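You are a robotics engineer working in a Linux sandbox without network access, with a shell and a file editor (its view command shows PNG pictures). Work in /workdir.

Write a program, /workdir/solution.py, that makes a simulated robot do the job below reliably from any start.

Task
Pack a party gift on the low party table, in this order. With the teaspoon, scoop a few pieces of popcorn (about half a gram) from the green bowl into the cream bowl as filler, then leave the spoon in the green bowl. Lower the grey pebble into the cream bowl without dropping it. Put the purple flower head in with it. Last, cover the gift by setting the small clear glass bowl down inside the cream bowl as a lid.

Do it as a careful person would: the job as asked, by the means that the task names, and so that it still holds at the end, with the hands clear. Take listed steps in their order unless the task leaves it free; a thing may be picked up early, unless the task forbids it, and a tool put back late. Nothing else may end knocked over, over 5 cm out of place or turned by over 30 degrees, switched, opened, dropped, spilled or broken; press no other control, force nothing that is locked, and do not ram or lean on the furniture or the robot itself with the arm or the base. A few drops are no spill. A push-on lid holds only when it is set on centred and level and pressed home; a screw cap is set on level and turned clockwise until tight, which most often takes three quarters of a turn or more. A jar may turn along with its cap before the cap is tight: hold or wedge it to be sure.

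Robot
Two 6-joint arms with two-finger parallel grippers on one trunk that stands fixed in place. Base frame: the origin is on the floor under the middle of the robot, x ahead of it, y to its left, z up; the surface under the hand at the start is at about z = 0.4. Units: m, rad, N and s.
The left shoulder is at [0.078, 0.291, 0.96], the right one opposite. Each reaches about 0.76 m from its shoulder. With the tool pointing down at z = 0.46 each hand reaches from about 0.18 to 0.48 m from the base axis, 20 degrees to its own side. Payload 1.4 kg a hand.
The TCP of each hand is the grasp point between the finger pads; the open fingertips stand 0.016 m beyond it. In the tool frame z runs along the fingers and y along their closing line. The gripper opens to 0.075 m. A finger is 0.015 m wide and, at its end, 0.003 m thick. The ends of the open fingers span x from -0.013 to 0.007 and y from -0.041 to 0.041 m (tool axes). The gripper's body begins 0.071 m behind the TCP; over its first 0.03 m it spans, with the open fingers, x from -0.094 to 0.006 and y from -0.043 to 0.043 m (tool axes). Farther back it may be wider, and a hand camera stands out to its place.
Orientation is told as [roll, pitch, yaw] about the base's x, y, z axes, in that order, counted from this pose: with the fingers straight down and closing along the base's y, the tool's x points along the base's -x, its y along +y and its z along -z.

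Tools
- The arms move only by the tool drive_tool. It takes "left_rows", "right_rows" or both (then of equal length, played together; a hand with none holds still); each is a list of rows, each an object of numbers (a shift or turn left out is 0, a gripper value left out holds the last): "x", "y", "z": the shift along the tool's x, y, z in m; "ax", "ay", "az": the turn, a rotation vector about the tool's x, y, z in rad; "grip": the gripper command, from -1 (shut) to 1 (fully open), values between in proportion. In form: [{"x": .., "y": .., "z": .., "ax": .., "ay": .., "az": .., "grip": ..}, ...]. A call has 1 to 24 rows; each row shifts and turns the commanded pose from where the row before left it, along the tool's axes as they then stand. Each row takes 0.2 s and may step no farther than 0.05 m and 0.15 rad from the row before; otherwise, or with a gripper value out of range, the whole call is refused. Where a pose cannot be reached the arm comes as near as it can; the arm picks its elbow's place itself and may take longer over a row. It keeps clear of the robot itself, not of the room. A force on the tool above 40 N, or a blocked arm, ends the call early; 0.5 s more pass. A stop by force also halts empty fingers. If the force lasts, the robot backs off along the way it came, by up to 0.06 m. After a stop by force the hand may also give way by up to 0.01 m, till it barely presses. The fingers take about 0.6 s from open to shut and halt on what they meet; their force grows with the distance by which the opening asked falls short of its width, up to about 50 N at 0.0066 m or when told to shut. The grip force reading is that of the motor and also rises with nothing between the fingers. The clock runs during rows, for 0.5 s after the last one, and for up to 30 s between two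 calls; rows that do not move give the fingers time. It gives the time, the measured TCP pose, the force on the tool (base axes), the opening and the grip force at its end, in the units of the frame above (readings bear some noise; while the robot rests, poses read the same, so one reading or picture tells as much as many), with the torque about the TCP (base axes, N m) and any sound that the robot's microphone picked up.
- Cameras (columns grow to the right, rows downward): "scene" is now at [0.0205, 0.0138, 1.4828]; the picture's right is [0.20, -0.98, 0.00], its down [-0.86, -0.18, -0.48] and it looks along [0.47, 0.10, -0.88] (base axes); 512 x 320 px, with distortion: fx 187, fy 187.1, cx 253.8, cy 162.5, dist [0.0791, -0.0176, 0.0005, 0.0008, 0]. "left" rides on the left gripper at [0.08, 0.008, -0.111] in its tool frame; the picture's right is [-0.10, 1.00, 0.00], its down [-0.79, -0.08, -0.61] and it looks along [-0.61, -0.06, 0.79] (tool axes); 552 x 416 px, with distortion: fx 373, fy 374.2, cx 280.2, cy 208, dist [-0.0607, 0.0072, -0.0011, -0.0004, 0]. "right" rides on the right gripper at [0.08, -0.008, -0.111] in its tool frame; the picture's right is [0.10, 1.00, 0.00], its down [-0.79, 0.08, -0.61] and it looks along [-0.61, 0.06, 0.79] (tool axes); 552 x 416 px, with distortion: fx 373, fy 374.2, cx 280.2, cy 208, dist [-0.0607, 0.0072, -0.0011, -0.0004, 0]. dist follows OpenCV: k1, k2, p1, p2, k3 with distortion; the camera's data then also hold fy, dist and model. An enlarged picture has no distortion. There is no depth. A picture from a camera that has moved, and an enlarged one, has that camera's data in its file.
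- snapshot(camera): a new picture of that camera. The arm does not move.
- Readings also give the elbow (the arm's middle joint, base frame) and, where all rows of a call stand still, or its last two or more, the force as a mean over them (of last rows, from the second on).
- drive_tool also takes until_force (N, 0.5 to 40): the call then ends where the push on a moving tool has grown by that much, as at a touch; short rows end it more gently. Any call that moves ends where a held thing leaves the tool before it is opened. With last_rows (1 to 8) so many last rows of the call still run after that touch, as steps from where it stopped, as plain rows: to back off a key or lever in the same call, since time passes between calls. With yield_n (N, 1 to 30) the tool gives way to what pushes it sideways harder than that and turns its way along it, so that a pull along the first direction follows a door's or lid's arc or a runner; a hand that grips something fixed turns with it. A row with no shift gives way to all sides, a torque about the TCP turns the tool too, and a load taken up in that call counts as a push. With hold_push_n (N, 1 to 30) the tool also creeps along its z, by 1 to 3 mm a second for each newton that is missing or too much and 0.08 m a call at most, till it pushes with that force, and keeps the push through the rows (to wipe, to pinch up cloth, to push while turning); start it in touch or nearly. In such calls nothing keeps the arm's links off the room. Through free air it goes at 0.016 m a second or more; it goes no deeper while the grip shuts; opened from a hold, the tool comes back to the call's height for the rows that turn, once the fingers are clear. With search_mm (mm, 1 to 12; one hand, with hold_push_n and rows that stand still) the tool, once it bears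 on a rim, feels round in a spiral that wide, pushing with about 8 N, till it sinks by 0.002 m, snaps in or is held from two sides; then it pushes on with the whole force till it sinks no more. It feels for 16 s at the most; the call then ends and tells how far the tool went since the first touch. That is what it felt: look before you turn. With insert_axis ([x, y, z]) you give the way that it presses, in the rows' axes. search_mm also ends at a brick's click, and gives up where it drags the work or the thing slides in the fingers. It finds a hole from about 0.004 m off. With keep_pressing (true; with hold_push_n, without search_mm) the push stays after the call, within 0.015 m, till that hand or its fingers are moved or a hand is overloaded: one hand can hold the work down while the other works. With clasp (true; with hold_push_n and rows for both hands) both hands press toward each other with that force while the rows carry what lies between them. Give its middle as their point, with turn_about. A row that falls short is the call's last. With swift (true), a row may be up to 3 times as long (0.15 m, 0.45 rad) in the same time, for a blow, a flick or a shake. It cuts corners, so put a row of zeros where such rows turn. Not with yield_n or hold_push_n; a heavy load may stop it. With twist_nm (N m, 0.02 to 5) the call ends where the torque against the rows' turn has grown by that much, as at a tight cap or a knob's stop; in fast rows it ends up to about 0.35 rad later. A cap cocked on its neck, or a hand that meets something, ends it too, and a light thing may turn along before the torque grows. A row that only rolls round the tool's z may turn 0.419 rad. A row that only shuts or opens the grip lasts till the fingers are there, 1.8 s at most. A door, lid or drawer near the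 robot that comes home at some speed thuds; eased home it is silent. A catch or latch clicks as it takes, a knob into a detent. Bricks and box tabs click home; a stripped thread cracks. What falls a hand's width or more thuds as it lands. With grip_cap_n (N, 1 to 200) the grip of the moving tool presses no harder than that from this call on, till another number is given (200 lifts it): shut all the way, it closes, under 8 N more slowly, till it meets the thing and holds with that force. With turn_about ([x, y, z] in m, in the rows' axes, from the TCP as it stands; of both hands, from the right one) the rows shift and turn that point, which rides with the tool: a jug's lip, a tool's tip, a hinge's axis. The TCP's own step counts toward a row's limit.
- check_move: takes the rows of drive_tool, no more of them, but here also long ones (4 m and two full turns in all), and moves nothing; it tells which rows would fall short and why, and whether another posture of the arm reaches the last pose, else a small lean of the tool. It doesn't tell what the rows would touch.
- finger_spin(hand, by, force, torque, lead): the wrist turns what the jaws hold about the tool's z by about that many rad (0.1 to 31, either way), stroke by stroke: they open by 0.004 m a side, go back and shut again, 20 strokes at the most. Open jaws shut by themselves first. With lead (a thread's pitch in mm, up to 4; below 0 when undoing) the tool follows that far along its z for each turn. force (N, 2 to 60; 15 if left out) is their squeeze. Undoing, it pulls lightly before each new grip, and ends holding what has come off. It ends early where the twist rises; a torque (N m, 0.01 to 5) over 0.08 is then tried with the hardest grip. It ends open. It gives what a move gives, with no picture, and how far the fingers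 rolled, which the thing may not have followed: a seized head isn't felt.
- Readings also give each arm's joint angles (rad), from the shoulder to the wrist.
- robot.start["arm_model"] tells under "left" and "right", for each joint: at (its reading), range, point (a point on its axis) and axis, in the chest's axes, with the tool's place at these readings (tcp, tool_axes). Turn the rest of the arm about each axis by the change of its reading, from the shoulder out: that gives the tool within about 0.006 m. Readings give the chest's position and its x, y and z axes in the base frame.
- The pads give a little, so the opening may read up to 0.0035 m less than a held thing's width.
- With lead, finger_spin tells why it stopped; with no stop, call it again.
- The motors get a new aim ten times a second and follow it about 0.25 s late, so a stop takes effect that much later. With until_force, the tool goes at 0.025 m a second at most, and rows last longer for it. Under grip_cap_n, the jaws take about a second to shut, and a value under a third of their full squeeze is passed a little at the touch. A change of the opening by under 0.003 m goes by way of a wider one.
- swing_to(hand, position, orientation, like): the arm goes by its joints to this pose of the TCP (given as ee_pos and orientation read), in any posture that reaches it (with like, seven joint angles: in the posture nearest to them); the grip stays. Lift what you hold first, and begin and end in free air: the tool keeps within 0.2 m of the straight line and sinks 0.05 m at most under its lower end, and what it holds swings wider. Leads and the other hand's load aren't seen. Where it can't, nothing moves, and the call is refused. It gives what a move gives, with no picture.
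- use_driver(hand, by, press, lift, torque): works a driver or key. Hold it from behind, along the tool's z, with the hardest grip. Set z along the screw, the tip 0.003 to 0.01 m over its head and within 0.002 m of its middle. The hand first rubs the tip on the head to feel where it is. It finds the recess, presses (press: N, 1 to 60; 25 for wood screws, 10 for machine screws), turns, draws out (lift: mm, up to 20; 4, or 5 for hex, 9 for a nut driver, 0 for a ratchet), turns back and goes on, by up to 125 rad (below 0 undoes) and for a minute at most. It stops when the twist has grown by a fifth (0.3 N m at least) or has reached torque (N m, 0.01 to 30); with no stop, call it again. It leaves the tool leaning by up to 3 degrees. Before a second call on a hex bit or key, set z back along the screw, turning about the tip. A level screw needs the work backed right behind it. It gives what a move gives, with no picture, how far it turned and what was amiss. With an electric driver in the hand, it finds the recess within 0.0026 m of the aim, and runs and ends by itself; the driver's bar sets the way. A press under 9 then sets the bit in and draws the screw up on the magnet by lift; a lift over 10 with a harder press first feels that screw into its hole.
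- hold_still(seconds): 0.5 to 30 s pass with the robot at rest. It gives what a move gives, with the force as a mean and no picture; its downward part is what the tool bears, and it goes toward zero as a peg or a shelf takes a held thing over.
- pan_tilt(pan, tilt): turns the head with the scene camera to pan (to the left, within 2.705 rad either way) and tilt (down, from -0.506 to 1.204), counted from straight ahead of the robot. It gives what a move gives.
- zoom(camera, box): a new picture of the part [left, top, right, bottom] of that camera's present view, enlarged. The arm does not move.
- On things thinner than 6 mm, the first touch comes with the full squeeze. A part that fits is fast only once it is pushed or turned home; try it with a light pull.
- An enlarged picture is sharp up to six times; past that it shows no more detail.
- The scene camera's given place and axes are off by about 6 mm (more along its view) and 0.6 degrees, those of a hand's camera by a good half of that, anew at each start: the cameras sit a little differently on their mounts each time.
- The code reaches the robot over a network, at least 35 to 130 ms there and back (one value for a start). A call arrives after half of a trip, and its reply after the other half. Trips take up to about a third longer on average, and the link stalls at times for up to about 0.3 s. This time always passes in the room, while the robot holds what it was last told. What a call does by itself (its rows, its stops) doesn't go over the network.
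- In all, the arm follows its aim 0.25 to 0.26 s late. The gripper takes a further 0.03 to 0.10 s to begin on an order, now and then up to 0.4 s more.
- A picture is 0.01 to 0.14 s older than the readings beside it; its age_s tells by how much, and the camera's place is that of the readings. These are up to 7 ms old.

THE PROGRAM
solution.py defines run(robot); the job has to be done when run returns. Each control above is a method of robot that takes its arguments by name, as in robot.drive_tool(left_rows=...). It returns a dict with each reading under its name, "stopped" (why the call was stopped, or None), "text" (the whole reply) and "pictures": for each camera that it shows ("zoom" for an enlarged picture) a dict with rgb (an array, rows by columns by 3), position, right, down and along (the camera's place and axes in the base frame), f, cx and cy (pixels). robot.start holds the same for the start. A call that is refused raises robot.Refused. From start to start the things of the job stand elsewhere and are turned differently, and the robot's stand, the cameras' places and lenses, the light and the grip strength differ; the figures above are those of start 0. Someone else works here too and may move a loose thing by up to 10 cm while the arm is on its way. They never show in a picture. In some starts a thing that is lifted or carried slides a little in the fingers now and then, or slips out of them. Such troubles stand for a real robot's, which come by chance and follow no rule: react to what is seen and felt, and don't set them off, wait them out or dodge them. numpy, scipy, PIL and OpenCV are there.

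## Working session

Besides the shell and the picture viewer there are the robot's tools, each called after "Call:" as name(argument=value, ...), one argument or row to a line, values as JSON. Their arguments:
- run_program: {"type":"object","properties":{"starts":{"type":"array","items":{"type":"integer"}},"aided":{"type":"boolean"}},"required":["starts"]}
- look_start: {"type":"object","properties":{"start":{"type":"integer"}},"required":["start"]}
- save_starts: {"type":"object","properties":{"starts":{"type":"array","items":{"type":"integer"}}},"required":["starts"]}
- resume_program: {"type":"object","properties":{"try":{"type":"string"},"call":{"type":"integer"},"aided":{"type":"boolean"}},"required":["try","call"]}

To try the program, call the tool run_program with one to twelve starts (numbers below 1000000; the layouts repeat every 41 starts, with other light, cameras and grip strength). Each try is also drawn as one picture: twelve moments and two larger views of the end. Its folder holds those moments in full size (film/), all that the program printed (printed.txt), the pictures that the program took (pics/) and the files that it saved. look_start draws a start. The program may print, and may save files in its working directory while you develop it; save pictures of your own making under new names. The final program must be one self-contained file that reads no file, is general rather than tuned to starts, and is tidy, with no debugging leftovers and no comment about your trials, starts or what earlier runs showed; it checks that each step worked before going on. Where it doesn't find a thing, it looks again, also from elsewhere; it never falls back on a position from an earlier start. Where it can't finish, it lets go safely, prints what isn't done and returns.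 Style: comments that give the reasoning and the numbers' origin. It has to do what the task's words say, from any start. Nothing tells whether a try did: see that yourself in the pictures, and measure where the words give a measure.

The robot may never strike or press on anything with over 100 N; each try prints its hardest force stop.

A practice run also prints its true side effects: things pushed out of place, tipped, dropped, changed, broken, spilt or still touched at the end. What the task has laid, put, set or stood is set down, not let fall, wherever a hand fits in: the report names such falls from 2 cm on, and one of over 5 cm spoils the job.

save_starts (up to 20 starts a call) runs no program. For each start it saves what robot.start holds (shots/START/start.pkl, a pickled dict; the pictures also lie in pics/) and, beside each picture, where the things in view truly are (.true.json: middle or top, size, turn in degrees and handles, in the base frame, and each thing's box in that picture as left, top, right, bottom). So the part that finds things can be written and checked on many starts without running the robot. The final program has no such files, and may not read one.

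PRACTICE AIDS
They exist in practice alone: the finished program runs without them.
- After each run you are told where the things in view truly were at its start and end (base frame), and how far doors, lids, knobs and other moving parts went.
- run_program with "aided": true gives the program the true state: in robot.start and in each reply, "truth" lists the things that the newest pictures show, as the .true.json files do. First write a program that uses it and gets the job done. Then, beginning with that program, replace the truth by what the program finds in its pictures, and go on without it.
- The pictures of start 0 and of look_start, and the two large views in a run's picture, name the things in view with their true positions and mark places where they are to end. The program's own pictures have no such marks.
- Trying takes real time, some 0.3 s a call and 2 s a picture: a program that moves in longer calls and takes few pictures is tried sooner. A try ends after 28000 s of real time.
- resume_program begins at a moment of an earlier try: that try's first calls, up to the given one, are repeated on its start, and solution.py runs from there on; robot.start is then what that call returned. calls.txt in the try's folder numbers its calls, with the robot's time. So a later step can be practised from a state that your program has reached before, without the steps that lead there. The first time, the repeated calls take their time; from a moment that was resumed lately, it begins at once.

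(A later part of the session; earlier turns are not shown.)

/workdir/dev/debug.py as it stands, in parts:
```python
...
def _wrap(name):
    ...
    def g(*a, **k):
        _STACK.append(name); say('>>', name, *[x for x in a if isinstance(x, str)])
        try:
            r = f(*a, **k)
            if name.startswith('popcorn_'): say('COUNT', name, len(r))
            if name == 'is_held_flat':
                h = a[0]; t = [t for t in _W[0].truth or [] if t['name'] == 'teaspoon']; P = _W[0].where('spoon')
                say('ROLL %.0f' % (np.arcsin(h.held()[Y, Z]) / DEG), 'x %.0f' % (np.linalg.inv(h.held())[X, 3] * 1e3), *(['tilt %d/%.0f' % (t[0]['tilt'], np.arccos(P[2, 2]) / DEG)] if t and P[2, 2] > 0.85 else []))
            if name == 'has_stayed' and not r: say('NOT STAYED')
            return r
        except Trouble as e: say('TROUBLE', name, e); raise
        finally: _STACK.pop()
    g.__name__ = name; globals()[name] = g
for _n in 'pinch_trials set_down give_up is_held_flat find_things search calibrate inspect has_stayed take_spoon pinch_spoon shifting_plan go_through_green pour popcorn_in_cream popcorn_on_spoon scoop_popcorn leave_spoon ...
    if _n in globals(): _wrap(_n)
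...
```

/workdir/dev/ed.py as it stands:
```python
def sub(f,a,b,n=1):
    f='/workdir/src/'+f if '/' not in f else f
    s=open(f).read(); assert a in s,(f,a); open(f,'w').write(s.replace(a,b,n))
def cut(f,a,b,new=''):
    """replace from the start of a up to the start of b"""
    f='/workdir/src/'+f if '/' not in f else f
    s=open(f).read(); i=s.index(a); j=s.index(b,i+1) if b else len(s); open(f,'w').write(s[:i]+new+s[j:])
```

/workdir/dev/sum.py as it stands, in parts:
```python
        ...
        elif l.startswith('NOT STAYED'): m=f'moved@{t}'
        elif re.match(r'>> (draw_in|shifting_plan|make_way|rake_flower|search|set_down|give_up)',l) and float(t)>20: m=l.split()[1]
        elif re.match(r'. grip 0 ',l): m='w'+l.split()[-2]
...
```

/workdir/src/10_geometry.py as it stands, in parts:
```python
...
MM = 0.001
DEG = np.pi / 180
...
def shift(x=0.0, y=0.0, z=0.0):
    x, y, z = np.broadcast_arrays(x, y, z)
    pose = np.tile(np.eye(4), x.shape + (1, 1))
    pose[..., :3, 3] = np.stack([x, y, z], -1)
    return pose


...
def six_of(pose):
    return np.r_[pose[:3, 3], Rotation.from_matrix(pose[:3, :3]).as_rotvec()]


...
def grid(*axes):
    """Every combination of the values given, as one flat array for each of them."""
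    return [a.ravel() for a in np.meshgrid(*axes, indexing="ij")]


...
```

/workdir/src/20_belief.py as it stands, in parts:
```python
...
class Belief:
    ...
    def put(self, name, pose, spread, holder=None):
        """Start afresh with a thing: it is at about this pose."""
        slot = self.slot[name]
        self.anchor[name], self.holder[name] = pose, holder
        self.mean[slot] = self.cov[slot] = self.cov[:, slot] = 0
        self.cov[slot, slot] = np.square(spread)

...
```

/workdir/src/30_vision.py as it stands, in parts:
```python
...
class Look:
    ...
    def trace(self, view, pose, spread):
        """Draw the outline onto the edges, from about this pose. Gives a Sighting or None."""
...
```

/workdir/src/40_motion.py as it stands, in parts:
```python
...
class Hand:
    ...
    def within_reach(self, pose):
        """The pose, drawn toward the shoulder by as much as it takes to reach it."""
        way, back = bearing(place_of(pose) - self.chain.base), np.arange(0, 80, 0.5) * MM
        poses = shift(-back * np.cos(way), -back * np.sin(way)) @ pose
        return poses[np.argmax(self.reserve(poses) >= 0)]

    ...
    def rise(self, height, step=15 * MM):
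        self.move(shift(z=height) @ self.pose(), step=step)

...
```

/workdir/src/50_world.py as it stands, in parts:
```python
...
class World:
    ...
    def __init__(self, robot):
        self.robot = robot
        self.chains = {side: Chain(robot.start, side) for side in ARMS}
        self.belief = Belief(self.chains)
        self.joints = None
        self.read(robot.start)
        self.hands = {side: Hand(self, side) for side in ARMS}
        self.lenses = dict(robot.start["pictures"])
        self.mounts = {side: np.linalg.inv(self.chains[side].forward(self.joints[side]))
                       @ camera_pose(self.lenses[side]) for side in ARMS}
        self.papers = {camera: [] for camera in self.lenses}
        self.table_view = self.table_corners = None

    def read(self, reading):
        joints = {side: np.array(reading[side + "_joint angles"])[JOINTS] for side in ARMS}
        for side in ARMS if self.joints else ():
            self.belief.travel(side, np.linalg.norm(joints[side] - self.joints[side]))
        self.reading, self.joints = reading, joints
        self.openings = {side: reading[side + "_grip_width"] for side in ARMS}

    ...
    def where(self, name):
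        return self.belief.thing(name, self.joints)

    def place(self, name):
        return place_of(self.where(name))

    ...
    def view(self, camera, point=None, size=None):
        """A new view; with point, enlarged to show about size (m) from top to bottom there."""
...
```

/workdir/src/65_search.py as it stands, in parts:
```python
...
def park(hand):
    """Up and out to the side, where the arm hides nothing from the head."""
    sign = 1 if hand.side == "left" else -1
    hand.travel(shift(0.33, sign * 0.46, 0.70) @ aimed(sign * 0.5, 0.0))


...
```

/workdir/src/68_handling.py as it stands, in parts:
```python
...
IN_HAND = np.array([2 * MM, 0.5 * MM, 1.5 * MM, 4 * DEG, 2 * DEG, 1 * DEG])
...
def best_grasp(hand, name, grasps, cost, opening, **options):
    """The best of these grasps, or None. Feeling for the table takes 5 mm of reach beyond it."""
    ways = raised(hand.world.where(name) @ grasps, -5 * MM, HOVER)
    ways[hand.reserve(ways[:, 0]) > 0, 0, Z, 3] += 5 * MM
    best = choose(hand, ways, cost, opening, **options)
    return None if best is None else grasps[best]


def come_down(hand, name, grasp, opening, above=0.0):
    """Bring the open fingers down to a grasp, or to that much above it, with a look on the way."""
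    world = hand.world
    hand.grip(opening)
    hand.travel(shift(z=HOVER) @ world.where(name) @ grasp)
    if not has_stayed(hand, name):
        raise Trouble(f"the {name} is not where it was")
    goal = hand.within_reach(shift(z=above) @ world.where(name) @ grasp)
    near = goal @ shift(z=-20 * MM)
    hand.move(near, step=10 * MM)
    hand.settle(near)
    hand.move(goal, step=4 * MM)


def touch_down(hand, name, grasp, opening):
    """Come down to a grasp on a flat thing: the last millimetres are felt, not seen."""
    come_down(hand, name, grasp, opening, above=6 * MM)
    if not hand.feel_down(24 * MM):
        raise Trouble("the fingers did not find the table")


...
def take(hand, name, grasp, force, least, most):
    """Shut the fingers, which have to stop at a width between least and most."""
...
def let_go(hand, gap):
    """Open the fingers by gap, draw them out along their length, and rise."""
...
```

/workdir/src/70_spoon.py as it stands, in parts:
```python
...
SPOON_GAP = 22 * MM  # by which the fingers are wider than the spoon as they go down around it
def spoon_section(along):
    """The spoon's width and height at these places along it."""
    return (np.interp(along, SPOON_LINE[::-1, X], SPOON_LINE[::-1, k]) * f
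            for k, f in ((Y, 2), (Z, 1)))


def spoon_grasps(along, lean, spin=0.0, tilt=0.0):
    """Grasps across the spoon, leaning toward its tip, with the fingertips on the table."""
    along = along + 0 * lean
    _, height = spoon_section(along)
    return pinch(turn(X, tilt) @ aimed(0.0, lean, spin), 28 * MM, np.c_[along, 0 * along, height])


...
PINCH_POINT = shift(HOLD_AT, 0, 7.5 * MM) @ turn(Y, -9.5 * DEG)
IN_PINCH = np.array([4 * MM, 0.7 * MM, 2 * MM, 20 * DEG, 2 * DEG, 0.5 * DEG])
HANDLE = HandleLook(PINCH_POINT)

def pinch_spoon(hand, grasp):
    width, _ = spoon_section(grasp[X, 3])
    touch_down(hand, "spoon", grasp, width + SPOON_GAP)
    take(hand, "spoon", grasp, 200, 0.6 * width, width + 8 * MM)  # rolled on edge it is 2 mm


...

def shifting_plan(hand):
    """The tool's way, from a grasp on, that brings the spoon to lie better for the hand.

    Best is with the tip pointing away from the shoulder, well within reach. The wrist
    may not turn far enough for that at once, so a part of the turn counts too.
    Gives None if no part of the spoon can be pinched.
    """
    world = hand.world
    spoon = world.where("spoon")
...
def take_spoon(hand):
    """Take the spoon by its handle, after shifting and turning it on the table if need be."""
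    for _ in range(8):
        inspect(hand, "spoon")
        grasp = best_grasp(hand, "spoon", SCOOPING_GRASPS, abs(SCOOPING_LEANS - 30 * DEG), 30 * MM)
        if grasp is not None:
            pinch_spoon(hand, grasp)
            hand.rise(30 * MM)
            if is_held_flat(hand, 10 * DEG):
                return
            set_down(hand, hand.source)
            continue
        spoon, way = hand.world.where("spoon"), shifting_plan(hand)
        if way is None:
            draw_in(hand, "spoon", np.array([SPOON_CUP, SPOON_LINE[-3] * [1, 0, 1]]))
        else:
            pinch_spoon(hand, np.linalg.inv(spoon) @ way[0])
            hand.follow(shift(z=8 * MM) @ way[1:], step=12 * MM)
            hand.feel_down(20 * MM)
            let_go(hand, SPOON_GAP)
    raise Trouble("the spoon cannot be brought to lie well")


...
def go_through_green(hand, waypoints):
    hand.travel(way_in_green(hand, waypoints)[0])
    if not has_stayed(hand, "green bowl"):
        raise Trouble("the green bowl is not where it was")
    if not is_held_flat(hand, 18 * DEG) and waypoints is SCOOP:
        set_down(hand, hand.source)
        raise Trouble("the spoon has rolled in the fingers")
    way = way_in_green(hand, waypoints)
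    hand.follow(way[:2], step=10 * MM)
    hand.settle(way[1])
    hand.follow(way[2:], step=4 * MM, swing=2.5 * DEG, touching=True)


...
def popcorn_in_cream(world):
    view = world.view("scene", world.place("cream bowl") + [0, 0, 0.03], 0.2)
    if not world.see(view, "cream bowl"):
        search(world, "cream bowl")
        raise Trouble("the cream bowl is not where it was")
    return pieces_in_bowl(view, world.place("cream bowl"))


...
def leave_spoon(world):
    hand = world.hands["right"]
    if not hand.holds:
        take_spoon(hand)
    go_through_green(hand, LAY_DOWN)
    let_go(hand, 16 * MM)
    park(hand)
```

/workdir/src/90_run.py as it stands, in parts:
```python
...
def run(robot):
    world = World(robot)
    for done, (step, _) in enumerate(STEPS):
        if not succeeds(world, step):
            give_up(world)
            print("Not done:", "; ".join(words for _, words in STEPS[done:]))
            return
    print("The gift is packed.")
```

Call:
run_program(
  starts=[2,23],
  aided=true,
)

```text
start 2: the program ran to its end; ended at 430 s after 392 calls; force stops 0; side effects: teaspoon is still touched; picture: runs/024_start2/film.png
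truly, at the start (base frame, m): teaspoon middle [0.491, -0.275, 0.407], turned -6.0 degrees; snack bowl middle [0.472, -0.137, 0.431], turned -6.0 degrees; snack bowl middle [0.45, 0.03, 0.431], turned 180.0 degrees; painted pebble middle [0.492, 0.189, 0.416], turned 180.0 degrees; fresh flower head middle [0.552, 0.319, 0.406], turned 44.0 degrees; glass rinse bowl middle [0.49, 0.19, 0.42], turned 180.0 degrees; fine paint brush middle [0.392, 0.227, 0.403], turned 0.0 degrees; fine paint brush middle [0.385, 0.225, 0.403], turned 0.0 degrees; fine paint brush middle [0.378, 0.223, 0.403], turned 0.0 degrees; fine paint brush middle [0.371, 0.221, 0.403], turned -1.0 degrees; fine paint brush middle [0.363, 0.219, 0.403], turned -1.0 degrees; fine paint brush middle [0.356, 0.227, 0.403], turned -1.0 degrees; fine paint brush middle [0.349, 0.225, 0.403], turned -1.0 degrees; glass goblet middle [0.688, 0.049, 0.49], turned 100.0 degrees; large clay pot middle [0.767, 0.193, 0.476], turned 33.0 degrees
truly, at the end (base frame, m): teaspoon middle [0.473, -0.274, 0.444], turned -7.0 degrees; snack bowl middle [0.472, -0.137, 0.431], turned -6.0 degrees; snack bowl middle [0.45, 0.03, 0.431], turned 180.0 degrees; painted pebble middle [0.492, 0.189, 0.416], turned 180.0 degrees; fresh flower head middle [0.552, 0.319, 0.406], turned 44.0 degrees; glass rinse bowl middle [0.49, 0.19, 0.42], turned 180.0 degrees; candle switch middle [0.709, -0.142, 0.424], slid to 0.009 (shut 0.0, open 0.009); flameless candle middle [0.723, -0.116, 0.473], turned -30.0 degrees; paint bottle middle [0.816, -0.192, 0.497], turned 142.0 degrees; paint bottle middle [0.809, -0.159, 0.497], turned 149.0 degrees; fine paint brush middle [0.356, 0.227, 0.403], turned -1.0 degrees;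 fine paint brush middle [0.349, 0.225, 0.403], turned -1.0 degrees; paint bottle middle [0.831, -0.222, 0.497], turned 131.0 degrees; fine paint brush middle [0.392, 0.227, 0.403], turned 0.0 degrees; flip lid middle [0.816, -0.192, 0.548], turned to -0.0 degrees (shut 0.0, open 150.0); fine paint brush middle [0.385, 0.225, 0.403], turned 0.0 degrees
truly, parts that move: candle switch slides from 0 (shut) to 9 (open) mm: 9 at the start, 9 to 9 on the way, 9 at the end; flip lid turns from 0 (shut) to 150 (open) degrees: -0 at the start, -0 to -0 on the way, -0 at the end; flip lid turns from 0 (shut) to 150 (open) degrees: -0 at the start, -0 to -0 on the way, -0 at the end; flip lid turns from 0 (shut) to 150 (open) degrees: -0 at the start, -0 to -0 on the way, -0 at the end; flip lid turns from 0 (shut) to 150 (open) degrees: -0 at the start, -0 to -0 on the way, -0 at the end; flip lid turns from 0 (shut) to 150 (open) degrees: -0 at the start, -0 to -0 on the way, -0 at the end
The gift is packed.

start 23: the program ran to its end; ended at 468 s after 379 calls; force stops 0; side effects: teaspoon is still touched; picture: runs/024_start23/film.png
truly, at the start (base frame, m): teaspoon middle [0.487, -0.35, 0.407], turned 109.0 degrees; snack bowl middle [0.39, -0.18, 0.431], turned 180.0 degrees; snack bowl middle [0.338, -0.026, 0.431], turned -180.0 degrees; painted pebble middle [0.441, 0.139, 0.416], turned 180.0 degrees; fresh flower head middle [0.503, 0.274, 0.406], turned -120.0 degrees; glass rinse bowl middle [0.44, 0.14, 0.42], turned 180.0 degrees; fine paint brush middle [0.342, 0.177, 0.403], turned 0.0 degrees; fine paint brush middle [0.335, 0.175, 0.403], turned 0.0 degrees; fine paint brush middle [0.328, 0.173, 0.403], turned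 0.0 degrees; fine paint brush middle [0.321, 0.171, 0.403], turned -1.0 degrees; fine paint brush middle [0.313, 0.169, 0.403], turned -1.0 degrees; fine paint brush middle [0.306, 0.177, 0.403], turned -1.0 degrees; fine paint brush middle [0.299, 0.175, 0.403], turned -1.0 degrees; glass goblet middle [0.638, -0.001, 0.49], turned 100.0 degrees; flameless candle middle [0.673, -0.166, 0.473], turned -30.0 degrees; flip lid middle [0.76, -0.208, 0.548], turned to -0.0 degrees (shut 0.0, open 150.0)
truly, at the end (base frame, m): teaspoon middle [0.437, -0.342, 0.446], turned 72.0 degrees; snack bowl middle [0.39, -0.18, 0.431], turned 180.0 degrees; snack bowl middle [0.338, -0.026, 0.431], turned -180.0 degrees; painted pebble middle [0.441, 0.139, 0.416], turned 180.0 degrees; fresh flower head middle [0.503, 0.274, 0.406], turned -120.0 degrees; glass rinse bowl middle [0.44, 0.14, 0.42], turned 180.0 degrees; candle switch middle [0.659, -0.192, 0.424], slid to 0.009 (shut 0.0, open 0.009); flameless candle middle [0.673, -0.166, 0.473], turned -30.0 degrees; paint bottle middle [0.766, -0.242, 0.497], turned 142.0 degrees; paint bottle middle [0.781, -0.272, 0.497], turned 131.0 degrees; paint bottle middle [0.759, -0.209, 0.497], turned 149.0 degrees; flip lid middle [0.766, -0.242, 0.548], turned to -0.0 degrees (shut 0.0, open 150.0); flip lid middle [0.781, -0.272, 0.548], turned to -0.0 degrees (shut 0.0, open 150.0); flip lid middle [0.76, -0.208, 0.548], turned to -0.0 degrees (shut 0.0, open 150.0); paint bottle middle [0.807, -0.3, 0.497], turned 155.0 degrees; paint bottle middle [0.766, -0.176, 0.497], turned 169.0 degrees
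truly, parts that move: flip lid turns from 0 (shut) to 150 (open) degrees: -0 at the start, -0 to -0 on the way, -0 at the end; flip lid turns from 0 (shut) to 150 (open) degrees: -0 at the start, -0 to -0 on the way, -0 at the end; flip lid turns from 0 (shut) to 150 (open) degrees: -0 at the start, -0 to -0 on the way, -0 at the end; flip lid turns from 0 (shut) to 150 (open) degrees: -0 at the start, -0 to -0 on the way, -0 at the end; candle switch slides from 0 (shut) to 9 (open) mm: 9 at the start, 9 to 9 on the way, 9 at the end; flip lid turns from 0 (shut) to 150 (open) degrees: -0 at the start, -0 to -0 on the way, -0 at the end; flip lid turns from 0 (shut) to 150 (open) degrees: -0 at the start, -0 to -0 on the way, -0 at the end
The gift is packed.
```

```bash
cd /workdir; grep -h -e NOTE -e TROUBLE runs/024_start*/log.txt | cut -c1-130
```

```text
 101.2 NOTE -1 0 [13] pat [2] [0] held [1] est 3 w 5.8
 146.6 NOTE 1 0 [18] pat [3] [5] held [6] est -3 w 5.8
 191.3 NOTE -1 0 [18] pat [2] [5] held [4] est -2 w 5.8
 235.6 NOTE 1 0 [18] pat [3] [0] held [1] est 3 w 5.4
 287.0 NOTE -1 3 [18] pat [3] [5] held [5] est -2 w 5.8
 336.2 NOTE 1 3 [13] pat [3] [0] held [3] est 4 w 5.4
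 383.5 NOTE -1 -3 [13] pat [4] [5] held [1] est 3 w 5.4
 429.4 NOTE 1 -3 [18] pat [4] [5] held [5] est -2 w 5.4
 142.0 NOTE -1 0 [18] pat [3] [0] held [0] est -5 w 5.9
 187.3 NOTE 1 0 [5] pat [3] [0] held [3] est -7 w 5.9
 231.6 NOTE -1 0 [13] pat [2] [0] held [0] est -2 w 5.9
 278.7 NOTE 1 0 [13] pat [2] [0] held [2] est -7 w 5.9
 325.7 NOTE -1 3 [18] pat [3] [0] held [4] est -8 w 5.6
 376.1 NOTE 1 3 [5] pat [1] [13] held [9] est 8 w 5.6
 422.5 NOTE -1 -3 [18] pat [5] [0] held [0] est -4 w 5.9
 468.3 NOTE 1 -3 [13] pat [4] [0] held [3] est -6 w 5.9
```

```bash
cd /workdir; cat > /tmp/e.py <<'E'
exec(open('/workdir/dev/ed.py').read())
sub('50_world.py','''        self.table_view = self.table_corners = None
''','''        self.table_view = self.table_corners = None
        self.handled = set()  # the things that the fingers have been at
''')
sub('68_handling.py','''    goal = hand.within_reach(shift(z=above)''','''    world.handled.add(name)
    goal = hand.within_reach(shift(z=above)''')
cut('70_spoon.py','def pinch_spoon(','def shifting_plan(','''def flatten_spoon(hand):
    """Press the handle's flat end onto the table with the nearly shut fingers.

    Once moved, the spoon tends to rest on the side of its cup, rolled by up to 20
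    degrees. A pinch keeps that roll, and from there the spoon creeps onto its edge.
    """
    lean, spin = grid(np.arange(-45, 46, 15) * DEG, [0, np.pi])
    press = best_grasp(hand, "spoon", spoon_grasps(-50 * MM, lean, spin),
                       0.3 * abs(lean - 30 * DEG) + 0.1 * spin, 2 * MM)
    if press is not None:
        touch_down(hand, "spoon", press, 2 * MM)
        hand.rise(10 * MM, step=3 * MM)


def pinch_spoon(hand, grasp):
    if "spoon" in hand.world.handled:
        flatten_spoon(hand)
    width, _ = spoon_section(grasp[X, 3])
    touch_down(hand, "spoon", grasp, width + SPOON_GAP)
    take(hand, "spoon", grasp, 200, 0.6 * width, width + 8 * MM)  # rolled on edge it is 2 mm


def is_held_flat(hand, tolerance):
    """Look how the spoon sits in the fingers; tells whether it is rolled by less than tolerance.

    The handle's end curves up, so a roll bends its outline; that tells the roll to 5 degrees.
    The end's place tells how far the spoon has slid along, which is taken into the belief.
    """
    world, roll = hand.world, 0.0
    start = world.where("spoon") @ PINCH_POINT
    sighting = HANDLE.trace(world.view(hand.side), start, IN_PINCH)
    if sighting and sighting.share * sighting.shown > 0.4:
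        slide, _, _, roll, _, _ = six_of(np.linalg.inv(start) @ sighting.pose)
        held = hand.held() @ PINCH_POINT @ shift(slide) @ np.linalg.inv(PINCH_POINT)
        world.belief.put("spoon", held, IN_HAND, hand.side)
    hand.roll = roll
    return abs(roll) < tolerance and hand.opening > 4.9 * MM  # a flat pinch reads 5.4-6 mm


''')
sub('70_spoon.py','is_held_flat(hand, 10 * DEG)','is_held_flat(hand, 13 * DEG)')
sub('70_spoon.py','is_held_flat(hand, 18 * DEG)','is_held_flat(hand, 25 * DEG)')
sub('70_spoon.py','''    let_go(hand, 16 * MM)
    park(hand)''','''    let_go(hand, 16 * MM)
    park(hand)
    world.view("scene", world.place("green bowl") + [0, 0, 0.03], 0.22)''')
sub('90_run.py','''    print("The gift is packed.")''','''    world.view("scene", world.place("cream bowl") + [0, 0, 0.03], 0.2)
    print("The gift is packed.")''')
sub('/workdir/dev/debug.py',"np.arcsin(h.held()[Y, Z]) / DEG","h.roll / DEG")
sub('/workdir/dev/debug.py',"'pinch_trials ","'flatten_spoon ")
sub('/workdir/dev/sum.py',"set_down|give_up","set_down|give_up|flatten_spoon")
E
python3 /tmp/e.py; dev/build.sh; python3 - <<'E'
import cv2,sys
sys.path.insert(0,'/workdir/dev')
from mont import mont
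im=cv2.imread('/workdir/runs/018_start16/film.png'); print(im.shape)
E
```

```text
2156 solution.py
(1000, 1280, 3)
```

View /workdir/runs/018_start16/film.png

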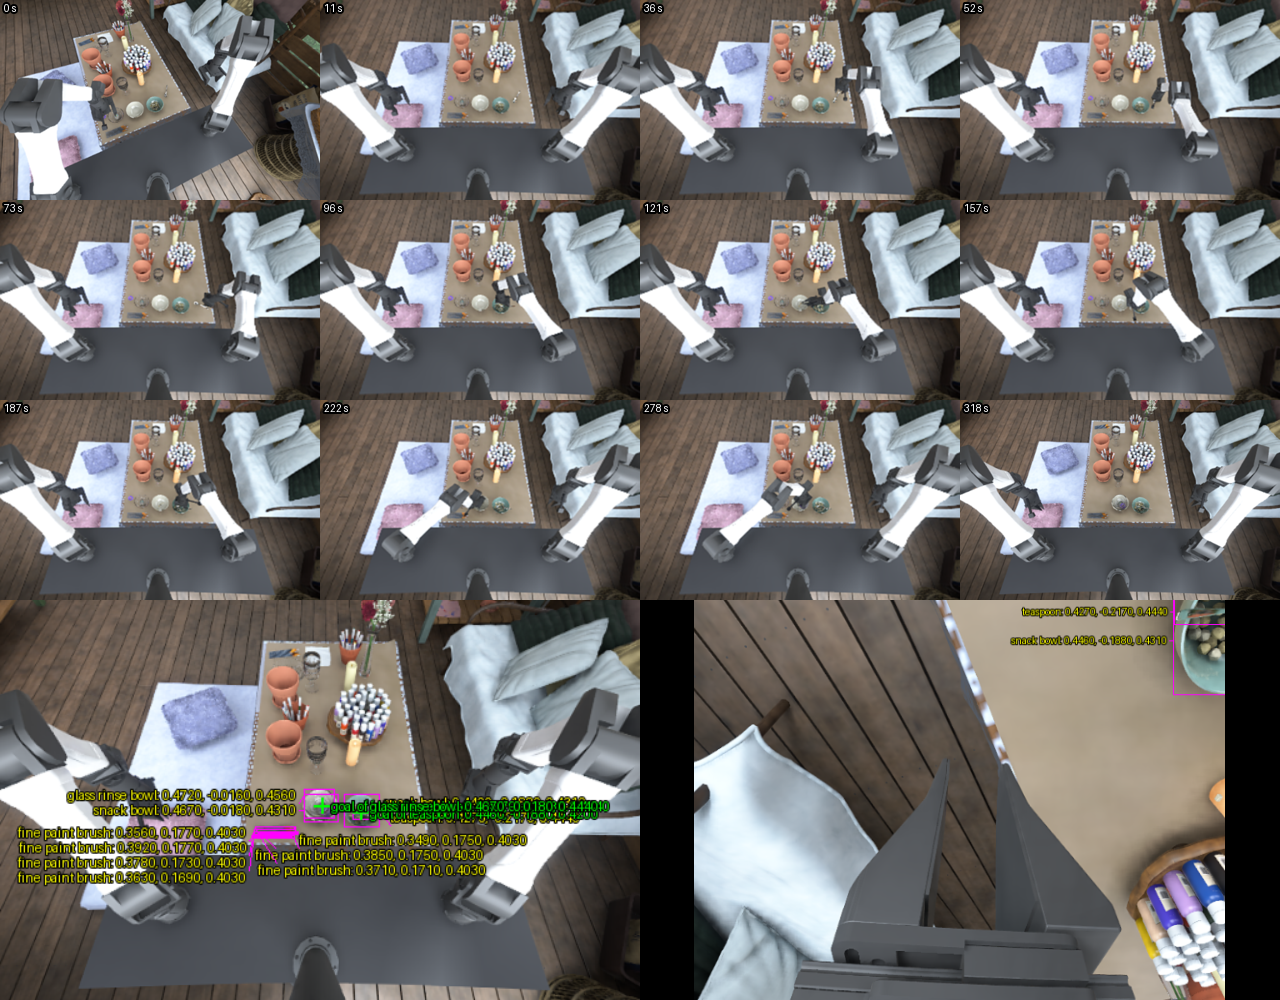

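Call:
run_program(
  starts=[0,1,3,4,5,6,7,8],
  aided=true,
)

```text
start 0: the program ran to its end; ended at 344 s after 242 calls; force stops 0; side effects: none; picture: runs/025_start0/film.png
truly, at the start (base frame, m): teaspoon middle [0.565, -0.366, 0.407], turned -56.0 degrees; snack bowl middle [0.381, -0.201, 0.431], turned -22.0 degrees; snack bowl middle [0.445, -0.019, 0.431], turned 3.0 degrees; painted pebble middle [0.491, 0.139, 0.416], turned 180.0 degrees; fresh flower head middle [0.463, 0.27, 0.406], turned -59.0 degrees; glass rinse bowl middle [0.49, 0.14, 0.42], turned 180.0 degrees; fine paint brush middle [0.363, 0.169, 0.403], turned -1.0 degrees; fine paint brush middle [0.371, 0.171, 0.403], turned -1.0 degrees; fine paint brush middle [0.378, 0.173, 0.403], turned 0.0 degrees; fine paint brush middle [0.385, 0.175, 0.403], turned 0.0 degrees; fine paint brush middle [0.392, 0.177, 0.403], turned 0.0 degrees; fine paint brush middle [0.356, 0.177, 0.403], turned -1.0 degrees; fine paint brush middle [0.349, 0.175, 0.403], turned -1.0 degrees; flameless candle middle [0.723, -0.166, 0.473], turned -30.0 degrees; candle switch middle [0.709, -0.192, 0.424], slid to 0.009 (shut 0.0, open 0.009); flip lid middle [0.81, -0.208, 0.548], turned to -0.0 degrees (shut 0.0, open 150.0)
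truly, at the end (base frame, m): teaspoon middle [0.371, -0.222, 0.441], turned 66.0 degrees; snack bowl middle [0.381, -0.201, 0.431], turned -22.0 degrees; snack bowl middle [0.443, -0.018, 0.431], turned 2.0 degrees; fresh flower head middle [0.432, 0.002, 0.422], turned -134.0 degrees; glass rinse bowl middle [0.441, -0.022, 0.456], turned 148.0 degrees; fine paint brush middle [0.356, 0.177, 0.403], turned -1.0 degrees; fine paint brush middle [0.349, 0.175, 0.403], turned -1.0 degrees; fine paint brush middle [0.392, 0.177, 0.403], turned 0.0 degrees; fine paint brush middle [0.385, 0.175, 0.403], turned 0.0 degrees; fine paint brush middle [0.378, 0.173, 0.403], turned 0.0 degrees; fine paint brush middle [0.371, 0.171, 0.403], turned -1.0 degrees; fine paint brush middle [0.363, 0.169, 0.403], turned -1.0 degrees
truly, parts that move: candle switch slides from 0 (shut) to 9 (open) mm: 9 at the start, 9 to 9 on the way, 9 at the end; flip lid turns from 0 (shut) to 150 (open) degrees: -0 at the start, -0 to -0 on the way, -0 at the end; flip lid turns from 0 (shut) to 150 (open) degrees: -0 at the start, -0 to -0 on the way, -0 at the end; flip lid turns from 0 (shut) to 150 (open) degrees: -0 at the start, -0 to -0 on the way, -0 at the end; flip lid turns from 0 (shut) to 150 (open) degrees: -0 at the start, -0 to -0 on the way, -0 at the end; flip lid turns from 0 (shut) to 150 (open) degrees: -0 at the start, -0 to -0 on the way, -0 at the end; flip lid turns from 0 (shut) to 150 (open) degrees: -0 at the start, -0 to -0 on the way, -0 at the end
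put_flower: the flower is not where it was
The gift is packed.

start 1: the program ran to its end; ended at 490 s after 306 calls; force stops 0; side effects: none; picture: runs/025_start1/film.png
truly, at the start (base frame, m): teaspoon middle [0.399, -0.395, 0.407], turned -110.0 degrees; snack bowl middle [0.418, -0.198, 0.431], turned -73.0 degrees; snack bowl middle [0.379, -0.019, 0.431], turned 94.0 degrees; painted pebble middle [0.491, 0.139, 0.416], turned 180.0 degrees; fresh flower head middle [0.613, 0.217, 0.406], turned -63.0 degrees; glass rinse bowl middle [0.49, 0.14, 0.42], turned 180.0 degrees; fine paint brush middle [0.371, 0.171, 0.403], turned -1.0 degrees; fine paint brush middle [0.363, 0.169, 0.403], turned -1.0 degrees; fine paint brush middle [0.378, 0.173, 0.403], turned 0.0 degrees; fine paint brush middle [0.385, 0.175, 0.403], turned 0.0 degrees; fine paint brush middle [0.392, 0.177, 0.403], turned 0.0 degrees; fine paint brush middle [0.356, 0.177, 0.403], turned -1.0 degrees; fine paint brush middle [0.349, 0.175, 0.403], turned -1.0 degrees; glass goblet middle [0.688, -0.001, 0.49], turned 100.0 degrees; flameless candle middle [0.723, -0.166, 0.473], turned -30.0 degrees; flip lid middle [0.81, -0.208, 0.548], turned to -0.0 degrees (shut 0.0, open 150.0)
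truly, at the end (base frame, m): teaspoon middle [0.401, -0.23, 0.445], turned 67.0 degrees; snack bowl middle [0.418, -0.198, 0.431], turned -73.0 degrees; snack bowl middle [0.378, -0.019, 0.431], turned 93.0 degrees; glass rinse bowl middle [0.382, -0.021, 0.449], turned 130.0 degrees; fine paint brush middle [0.356, 0.177, 0.403], turned -1.0 degrees; fine paint brush middle [0.349, 0.175, 0.403], turned -1.0 degrees; fine paint brush middle [0.392, 0.177, 0.403], turned 0.0 degrees; fine paint brush middle [0.385, 0.175, 0.403], turned 0.0 degrees; fine paint brush middle [0.378, 0.173, 0.403], turned 0.0 degrees; fine paint brush middle [0.371, 0.171, 0.403], turned -1.0 degrees; fine paint brush middle [0.363, 0.169, 0.403], turned -1.0 degrees
truly, parts that move: flip lid turns from 0 (shut) to 150 (open) degrees: -0 at the start, -0 to -0 on the way, -0 at the end; flip lid turns from 0 (shut) to 150 (open) degrees: -0 at the start, -0 to -0 on the way, -0 at the end; flip lid turns from 0 (shut) to 150 (open) degrees: -0 at the start, -0 to -0 on the way, -0 at the end; candle switch slides from 0 (shut) to 9 (open) mm: 9 at the start, 9 to 9 on the way, 9 at the end; flip lid turns from 0 (shut) to 150 (open) degrees: -0 at the start, -0 to -0 on the way, -0 at the end; flip lid turns from 0 (shut) to 150 (open) degrees: -0 at the start, -0 to -0 on the way, -0 at the end
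put_flower: the flower is not where it was
The gift is packed.

start 3: the program ran to its end; ended at 409 s after 288 calls; force stops 0; side effects: none; picture: runs/025_start3/film.png
truly, at the start (base frame, m): teaspoon middle [0.52, -0.312, 0.407], turned 179.0 degrees; snack bowl middle [0.415, -0.146, 0.431], turned -5.0 degrees; snack bowl middle [0.45, 0.03, 0.431], turned -180.0 degrees; painted pebble middle [0.491, 0.19, 0.416], turned 180.0 degrees; fresh flower head middle [0.556, 0.299, 0.406], turned 169.0 degrees; glass rinse bowl middle [0.49, 0.19, 0.42], turned 180.0 degrees; fine paint brush middle [0.363, 0.22, 0.403], turned -1.0 degrees; fine paint brush middle [0.371, 0.222, 0.403], turned -1.0 degrees; fine paint brush middle [0.378, 0.224, 0.403], turned 0.0 degrees; fine paint brush middle [0.385, 0.226, 0.403], turned 0.0 degrees; fine paint brush middle [0.349, 0.226, 0.403], turned -1.0 degrees; fine paint brush middle [0.356, 0.228, 0.403], turned -1.0 degrees; fine paint brush middle [0.392, 0.228, 0.403], turned 0.0 degrees; flameless candle middle [0.723, -0.116, 0.473], turned -30.0 degrees; glass goblet middle [0.688, 0.049, 0.49], turned 100.0 degrees; candle switch middle [0.709, -0.141, 0.424], slid to 0.009 (shut 0.0, open 0.009)
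truly, at the end (base frame, m): teaspoon middle [0.403, -0.177, 0.444], turned 73.0 degrees; snack bowl middle [0.415, -0.146, 0.431], turned -5.0 degrees; snack bowl middle [0.45, 0.03, 0.431], turned -180.0 degrees; painted pebble middle [0.45, 0.037, 0.415], turned -163.0 degrees; fresh flower head middle [0.447, 0.009, 0.422], turned -125.0 degrees; glass rinse bowl middle [0.459, 0.024, 0.458], turned 152.0 degrees; fine paint brush middle [0.356, 0.228, 0.403], turned -1.0 degrees; fine paint brush middle [0.349, 0.226, 0.403], turned -1.0 degrees; fine paint brush middle [0.392, 0.228, 0.403], turned 0.0 degrees; fine paint brush middle [0.385, 0.226, 0.403], turned 0.0 degrees; fine paint brush middle [0.378, 0.224, 0.403], turned 0.0 degrees; fine paint brush middle [0.371, 0.222, 0.403], turned -1.0 degrees; fine paint brush middle [0.363, 0.22, 0.403], turned -1.0 degrees
truly, parts that move: candle switch slides from 0 (shut) to 9 (open) mm: 9 at the start, 9 to 9 on the way, 9 at the end; flip lid turns from 0 (shut) to 150 (open) degrees: -0 at the start, -0 to -0 on the way, -0 at the end; flip lid turns from 0 (shut) to 150 (open) degrees: -0 at the start, -0 to -0 on the way, -0 at the end; flip lid turns from 0 (shut) to 150 (open) degrees: -0 at the start, -0 to -0 on the way, -0 at the end; flip lid turns from 0 (shut) to 150 (open) degrees: -0 at the start, -0 to -0 on the way, -0 at the end; flip lid turns from 0 (shut) to 150 (open) degrees: -0 at the start, -0 to -0 on the way, -0 at the end
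scoop_popcorn: the fingers missed the spoon
put_flower: the flower is not where it was
The gift is packed.

start 4: the program ran to its end; ended at 459 s after 335 calls; force stops 0; side effects: none; picture: runs/025_start4/film.png
truly, at the start (base frame, m): teaspoon middle [0.412, -0.345, 0.407], turned -133.0 degrees; snack bowl middle [0.441, -0.153, 0.431], turned -123.0 degrees; snack bowl middle [0.45, 0.03, 0.431], turned -180.0 degrees; painted pebble middle [0.491, 0.19, 0.416], turned 180.0 degrees; fresh flower head middle [0.602, 0.159, 0.406], turned 65.0 degrees; glass rinse bowl middle [0.49, 0.19, 0.42], turned 180.0 degrees; fine paint brush middle [0.363, 0.22, 0.403], turned -1.0 degrees; fine paint brush middle [0.371, 0.222, 0.403], turned -1.0 degrees; fine paint brush middle [0.378, 0.224, 0.403], turned 0.0 degrees; fine paint brush middle [0.349, 0.226, 0.403], turned -1.0 degrees; fine paint brush middle [0.356, 0.228, 0.403], turned -1.0 degrees; fine paint brush middle [0.385, 0.226, 0.403], turned 0.0 degrees; fine paint brush middle [0.392, 0.228, 0.403], turned 0.0 degrees; flameless candle middle [0.723, -0.116, 0.473], turned -30.0 degrees; glass goblet middle [0.688, 0.049, 0.49], turned 100.0 degrees; flip lid middle [0.81, -0.158, 0.548], turned to -0.0 degrees (shut 0.0, open 150.0)
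truly, at the end (base frame, m): teaspoon middle [0.429, -0.184, 0.444], turned 72.0 degrees; snack bowl middle [0.441, -0.153, 0.431], turned -123.0 degrees; snack bowl middle [0.45, 0.031, 0.431], turned -180.0 degrees; painted pebble middle [0.452, 0.029, 0.415], turned -172.0 degrees; fresh flower head middle [0.585, 0.156, 0.406], turned 72.0 degrees; glass rinse bowl middle [0.519, 0.303, 0.42], turned -165.0 degrees; fine paint brush middle [0.356, 0.228, 0.403], turned -1.0 degrees; fine paint brush middle [0.349, 0.226, 0.403], turned -1.0 degrees; fine paint brush middle [0.392, 0.228, 0.403], turned 0.0 degrees; fine paint brush middle [0.385, 0.226, 0.403], turned 0.0 degrees; fine paint brush middle [0.378, 0.224, 0.403], turned 0.0 degrees; fine paint brush middle [0.371, 0.222, 0.403], turned -1.0 degrees; fine paint brush middle [0.363, 0.22, 0.403], turned -1.0 degrees
truly, parts that move: flip lid turns from 0 (shut) to 150 (open) degrees: -0 at the start, -0 to -0 on the way, -0 at the end; flip lid turns from 0 (shut) to 150 (open) degrees: -0 at the start, -0 to -0 on the way, -0 at the end; flip lid turns from 0 (shut) to 150 (open) degrees: -0 at the start, -0 to -0 on the way, -0 at the end; candle switch slides from 0 (shut) to 9 (open) mm: 9 at the start, 9 to 9 on the way, 9 at the end; flip lid turns from 0 (shut) to 150 (open) degrees: -0 at the start, -0 to -0 on the way, -0 at the end; flip lid turns from 0 (shut) to 150 (open) degrees: -0 at the start, -0 to -0 on the way, -0 at the end; flip lid turns from 0 (shut) to 150 (open) degrees: -0 at the start, -0 to -0 on the way, -0 at the end
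scoop_popcorn: the spoon is not where it was
put_flower: the fingers missed the flower
put_flower: the fingers missed the flower
put_flower: the fingers missed the flower
Not done: put the flower in with it; cover the gift with the glass bowl

start 5: the program ran to its end; ended at 444 s after 281 calls; force stops 0; side effects: none; picture: runs/025_start5/film.png
truly, at the start (base frame, m): teaspoon middle [0.409, -0.326, 0.407], turned 168.0 degrees; snack bowl middle [0.353, -0.155, 0.431], turned -86.0 degrees; snack bowl middle [0.4, 0.03, 0.431], turned 180.0 degrees; painted pebble middle [0.442, 0.189, 0.416], turned 180.0 degrees; fresh flower head middle [0.549, 0.298, 0.406], turned -98.0 degrees; glass rinse bowl middle [0.44, 0.19, 0.42], turned 180.0 degrees; fine paint brush middle [0.342, 0.227, 0.403], turned 0.0 degrees; fine paint brush middle [0.335, 0.225, 0.403], turned 0.0 degrees; fine paint brush middle [0.328, 0.223, 0.403], turned 0.0 degrees; fine paint brush middle [0.321, 0.221, 0.403], turned -1.0 degrees; fine paint brush middle [0.313, 0.219, 0.403], turned -1.0 degrees; fine paint brush middle [0.306, 0.227, 0.403], turned -1.0 degrees; fine paint brush middle [0.299, 0.225, 0.403], turned -1.0 degrees; glass goblet middle [0.638, 0.049, 0.49], turned 100.0 degrees; flameless candle middle [0.673, -0.116, 0.473], turned -30.0 degrees; large clay pot middle [0.717, 0.193, 0.476], turned 33.0 degrees
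truly, at the end (base frame, m): teaspoon middle [0.345, -0.188, 0.444], turned 76.0 degrees; snack bowl middle [0.353, -0.155, 0.431], turned -86.0 degrees; snack bowl middle [0.4, 0.03, 0.431], turned 180.0 degrees; fresh flower head middle [0.376, 0.028, 0.424], turned -104.0 degrees; glass rinse bowl middle [0.407, 0.025, 0.456], turned 151.0 degrees; fine paint brush middle [0.342, 0.227, 0.403], turned 0.0 degrees; fine paint brush middle [0.306, 0.227, 0.403], turned -1.0 degrees; fine paint brush middle [0.335, 0.225, 0.403], turned 0.0 degrees; fine paint brush middle [0.328, 0.223, 0.403], turned 0.0 degrees; fine paint brush middle [0.299, 0.225, 0.403], turned -1.0 degrees; fine paint brush middle [0.321, 0.221, 0.403], turned -1.0 degrees; fine paint brush middle [0.313, 0.219, 0.403], turned -1.0 degrees
truly, parts that move: candle switch slides from 0 (shut) to 9 (open) mm: 9 at the start, 9 to 9 on the way, 9 at the end; flip lid turns from 0 (shut) to 150 (open) degrees: -0 at the start, -0 to -0 on the way, -0 at the end; flip lid turns from 0 (shut) to 150 (open) degrees: -0 at the start, -0 to -0 on the way, -0 at the end; flip lid turns from 0 (shut) to 150 (open) degrees: -0 at the start, -0 to -0 on the way, -0 at the end; flip lid turns from 0 (shut) to 150 (open) degrees: -0 at the start, -0 to -0 on the way, -0 at the end
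The gift is packed.

start 6: the program ran to its end; ended at 532 s after 326 calls; force stops 0; side effects: none; picture: runs/025_start6/film.png
truly, at the start (base frame, m): teaspoon middle [0.359, -0.373, 0.407], turned 125.0 degrees; snack bowl middle [0.39, -0.18, 0.431], turned 180.0 degrees; snack bowl middle [0.385, -0.014, 0.431], turned -98.0 degrees; painted pebble middle [0.441, 0.139, 0.416], turned 180.0 degrees; fresh flower head middle [0.564, 0.155, 0.406], turned -18.0 degrees; glass rinse bowl middle [0.44, 0.14, 0.42], turned 180.0 degrees; fine paint brush middle [0.342, 0.177, 0.403], turned 0.0 degrees; fine paint brush middle [0.335, 0.175, 0.403], turned 0.0 degrees; fine paint brush middle [0.328, 0.173, 0.403], turned 0.0 degrees; fine paint brush middle [0.321, 0.171, 0.403], turned -1.0 degrees; fine paint brush middle [0.313, 0.169, 0.403], turned -1.0 degrees; fine paint brush middle [0.306, 0.177, 0.403], turned -1.0 degrees; fine paint brush middle [0.299, 0.175, 0.403], turned -1.0 degrees; flameless candle middle [0.673, -0.166, 0.473], turned -30.0 degrees; flip lid middle [0.76, -0.208, 0.548], turned to -0.0 degrees (shut 0.0, open 150.0); flip lid middle [0.766, -0.242, 0.548], turned to -0.0 degrees (shut 0.0, open 150.0)
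truly, at the end (base frame, m): teaspoon middle [0.38, -0.209, 0.443], turned 69.0 degrees; snack bowl middle [0.39, -0.18, 0.431], turned 180.0 degrees; snack bowl middle [0.385, -0.014, 0.431], turned -98.0 degrees; glass rinse bowl middle [0.39, -0.018, 0.449], turned 133.0 degrees; fine paint brush middle [0.342, 0.177, 0.403], turned 0.0 degrees; fine paint brush middle [0.306, 0.177, 0.403], turned -1.0 degrees; fine paint brush middle [0.335, 0.175, 0.403], turned 0.0 degrees; fine paint brush middle [0.328, 0.173, 0.403], turned 0.0 degrees; fine paint brush middle [0.299, 0.175, 0.403], turned -1.0 degrees; fine paint brush middle [0.321, 0.171, 0.403], turned -1.0 degrees; fine paint brush middle [0.313, 0.169, 0.403], turned -1.0 degrees
truly, parts that move: flip lid turns from 0 (shut) to 150 (open) degrees: -0 at the start, -0 to -0 on the way, -0 at the end; flip lid turns from 0 (shut) to 150 (open) degrees: -0 at the start, -0 to -0 on the way, -0 at the end; candle switch slides from 0 (shut) to 9 (open) mm: 9 at the start, 9 to 9 on the way, 9 at the end; flip lid turns from 0 (shut) to 150 (open) degrees: -0 at the start, -0 to -0 on the way, -0 at the end; flip lid turns from 0 (shut) to 150 (open) degrees: -0 at the start, -0 to -0 on the way, -0 at the end; flip lid turns from 0 (shut) to 150 (open) degrees: -0 at the start, -0 to -0 on the way, -0 at the end; flip lid turns from 0 (shut) to 150 (open) degrees: -0 at the start, -0 to -0 on the way, -0 at the end; flip lid turns from 0 (shut) to 150 (open) degrees: -0 at the start, -0 to -0 on the way, -0 at the end
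The gift is packed.

start 7: the program ran to its end; ended at 267 s after 187 calls; force stops 0; side effects: none; picture: runs/025_start7/film.png
truly, at the start (base frame, m): teaspoon middle [0.405, -0.359, 0.407], turned 104.0 degrees; snack bowl middle [0.466, -0.14, 0.431], turned 179.0 degrees; snack bowl middle [0.368, 0.029, 0.431], turned 176.0 degrees; painted pebble middle [0.492, 0.189, 0.416], turned 180.0 degrees; fresh flower head middle [0.456, 0.326, 0.406], turned -168.0 degrees; glass rinse bowl middle [0.49, 0.19, 0.42], turned 180.0 degrees; fine paint brush middle [0.392, 0.227, 0.403], turned 0.0 degrees; fine paint brush middle [0.385, 0.225, 0.403], turned 0.0 degrees; fine paint brush middle [0.378, 0.223, 0.403], turned 0.0 degrees; fine paint brush middle [0.371, 0.221, 0.403], turned -1.0 degrees; fine paint brush middle [0.363, 0.219, 0.403], turned -1.0 degrees; fine paint brush middle [0.356, 0.227, 0.403], turned -1.0 degrees; fine paint brush middle [0.349, 0.225, 0.403], turned -1.0 degrees; glass goblet middle [0.688, 0.049, 0.49], turned 100.0 degrees; large clay pot middle [0.767, 0.193, 0.476], turned 33.0 degrees; flameless candle middle [0.723, -0.116, 0.473], turned -30.0 degrees
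truly, at the end (base frame, m): teaspoon middle [0.446, -0.335, 0.407], turned 44.0 degrees; snack bowl middle [0.466, -0.14, 0.431], turned 179.0 degrees; snack bowl middle [0.368, 0.029, 0.431], turned 176.0 degrees; painted pebble middle [0.492, 0.189, 0.416], turned 180.0 degrees; fresh flower head middle [0.456, 0.326, 0.406], turned -168.0 degrees; glass rinse bowl middle [0.49, 0.19, 0.42], turned 180.0 degrees; fine paint brush middle [0.356, 0.227, 0.403], turned -1.0 degrees; fine paint brush middle [0.349, 0.225, 0.403], turned -1.0 degrees; fine paint brush middle [0.392, 0.227, 0.403], turned 0.0 degrees; fine paint brush middle [0.385, 0.225, 0.403], turned 0.0 degrees; fine paint brush middle [0.378, 0.223, 0.403], turned 0.0 degrees; fine paint brush middle [0.371, 0.221, 0.403], turned -1.0 degrees; fine paint brush middle [0.363, 0.219, 0.403], turned -1.0 degrees
truly, parts that move: candle switch slides from 0 (shut) to 9 (open) mm: 9 at the start, 9 to 9 on the way, 9 at the end; flip lid turns from 0 (shut) to 150 (open) degrees: -0 at the start, -0 to -0 on the way, -0 at the end; flip lid turns from 0 (shut) to 150 (open) degrees: -0 at the start, -0 to -0 on the way, -0 at the end; flip lid turns from 0 (shut) to 150 (open) degrees: -0 at the start, -0 to -0 on the way, -0 at the end; flip lid turns from 0 (shut) to 150 (open) degrees: -0 at the start, -0 to -0 on the way, -0 at the end; flip lid turns from 0 (shut) to 150 (open) degrees: -0 at the start, -0 to -0 on the way, -0 at the end
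scoop_popcorn: the spoon is not where it was
scoop_popcorn: the spoon has rolled in the fingers
scoop_popcorn: the spoon has rolled in the fingers
Not done: scoop the popcorn into the cream bowl; leave the spoon in the green bowl; lower the pebble into the cream bowl; put the flower in with it; cover the gift with the glass bowl

start 8: the program ran to its end; ended at 420 s after 303 calls; force stops 0; side effects: none; picture: runs/025_start8/film.png
truly, at the start (base frame, m): teaspoon middle [0.505, -0.333, 0.407], turned 51.0 degrees; snack bowl middle [0.433, -0.155, 0.431], turned -7.0 degrees; snack bowl middle [0.45, 0.03, 0.431], turned -180.0 degrees; painted pebble middle [0.491, 0.19, 0.416], turned 180.0 degrees; fresh flower head middle [0.592, 0.248, 0.406], turned -6.0 degrees; glass rinse bowl middle [0.49, 0.19, 0.42], turned 180.0 degrees; fine paint brush middle [0.363, 0.22, 0.403], turned -1.0 degrees; fine paint brush middle [0.371, 0.222, 0.403], turned -1.0 degrees; fine paint brush middle [0.378, 0.224, 0.403], turned 0.0 degrees; fine paint brush middle [0.385, 0.226, 0.403], turned 0.0 degrees; fine paint brush middle [0.392, 0.228, 0.403], turned 0.0 degrees; fine paint brush middle [0.349, 0.226, 0.403], turned -1.0 degrees; fine paint brush middle [0.356, 0.228, 0.403], turned -1.0 degrees; glass goblet middle [0.688, 0.049, 0.49], turned 100.0 degrees
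truly, at the end (base frame, m): teaspoon middle [0.422, -0.183, 0.443], turned 70.0 degrees; snack bowl middle [0.433, -0.155, 0.431], turned -7.0 degrees; snack bowl middle [0.455, 0.031, 0.431], turned 180.0 degrees; fresh flower head middle [0.445, 0.01, 0.423], turned 37.0 degrees; glass rinse bowl middle [0.467, 0.028, 0.456], turned 162.0 degrees; fine paint brush middle [0.356, 0.228, 0.403], turned -1.0 degrees; fine paint brush middle [0.349, 0.226, 0.403], turned -1.0 degrees; fine paint brush middle [0.385, 0.226, 0.403], turned 0.0 degrees; fine paint brush middle [0.378, 0.224, 0.403], turned 0.0 degrees; fine paint brush middle [0.392, 0.228, 0.403], turned 0.0 degrees; fine paint brush middle [0.371, 0.222, 0.403], turned -1.0 degrees; fine paint brush middle [0.363, 0.22, 0.403], turned -1.0 degrees
truly, parts that move: candle switch slides from 0 (shut) to 9 (open) mm: 9 at the start, 9 to 9 on the way, 9 at the end; flip lid turns from 0 (shut) to 150 (open) degrees: -0 at the start, -0 to -0 on the way, -0 at the end; flip lid turns from 0 (shut) to 150 (open) degrees: -0 at the start, -0 to -0 on the way, -0 at the end; flip lid turns from 0 (shut) to 150 (open) degrees: -0 at the start, -0 to -0 on the way, -0 at the end; flip lid turns from 0 (shut) to 150 (open) degrees: -0 at the start, -0 to -0 on the way, -0 at the end; flip lid turns from 0 (shut) to 150 (open) degrees: -0 at the start, -0 to -0 on the way, -0 at the end; flip lid turns from 0 (shut) to 150 (open) degrees: -0 at the start, -0 to -0 on the way, -0 at the end
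scoop_popcorn: the fingers missed the spoon
The gift is packed.
```

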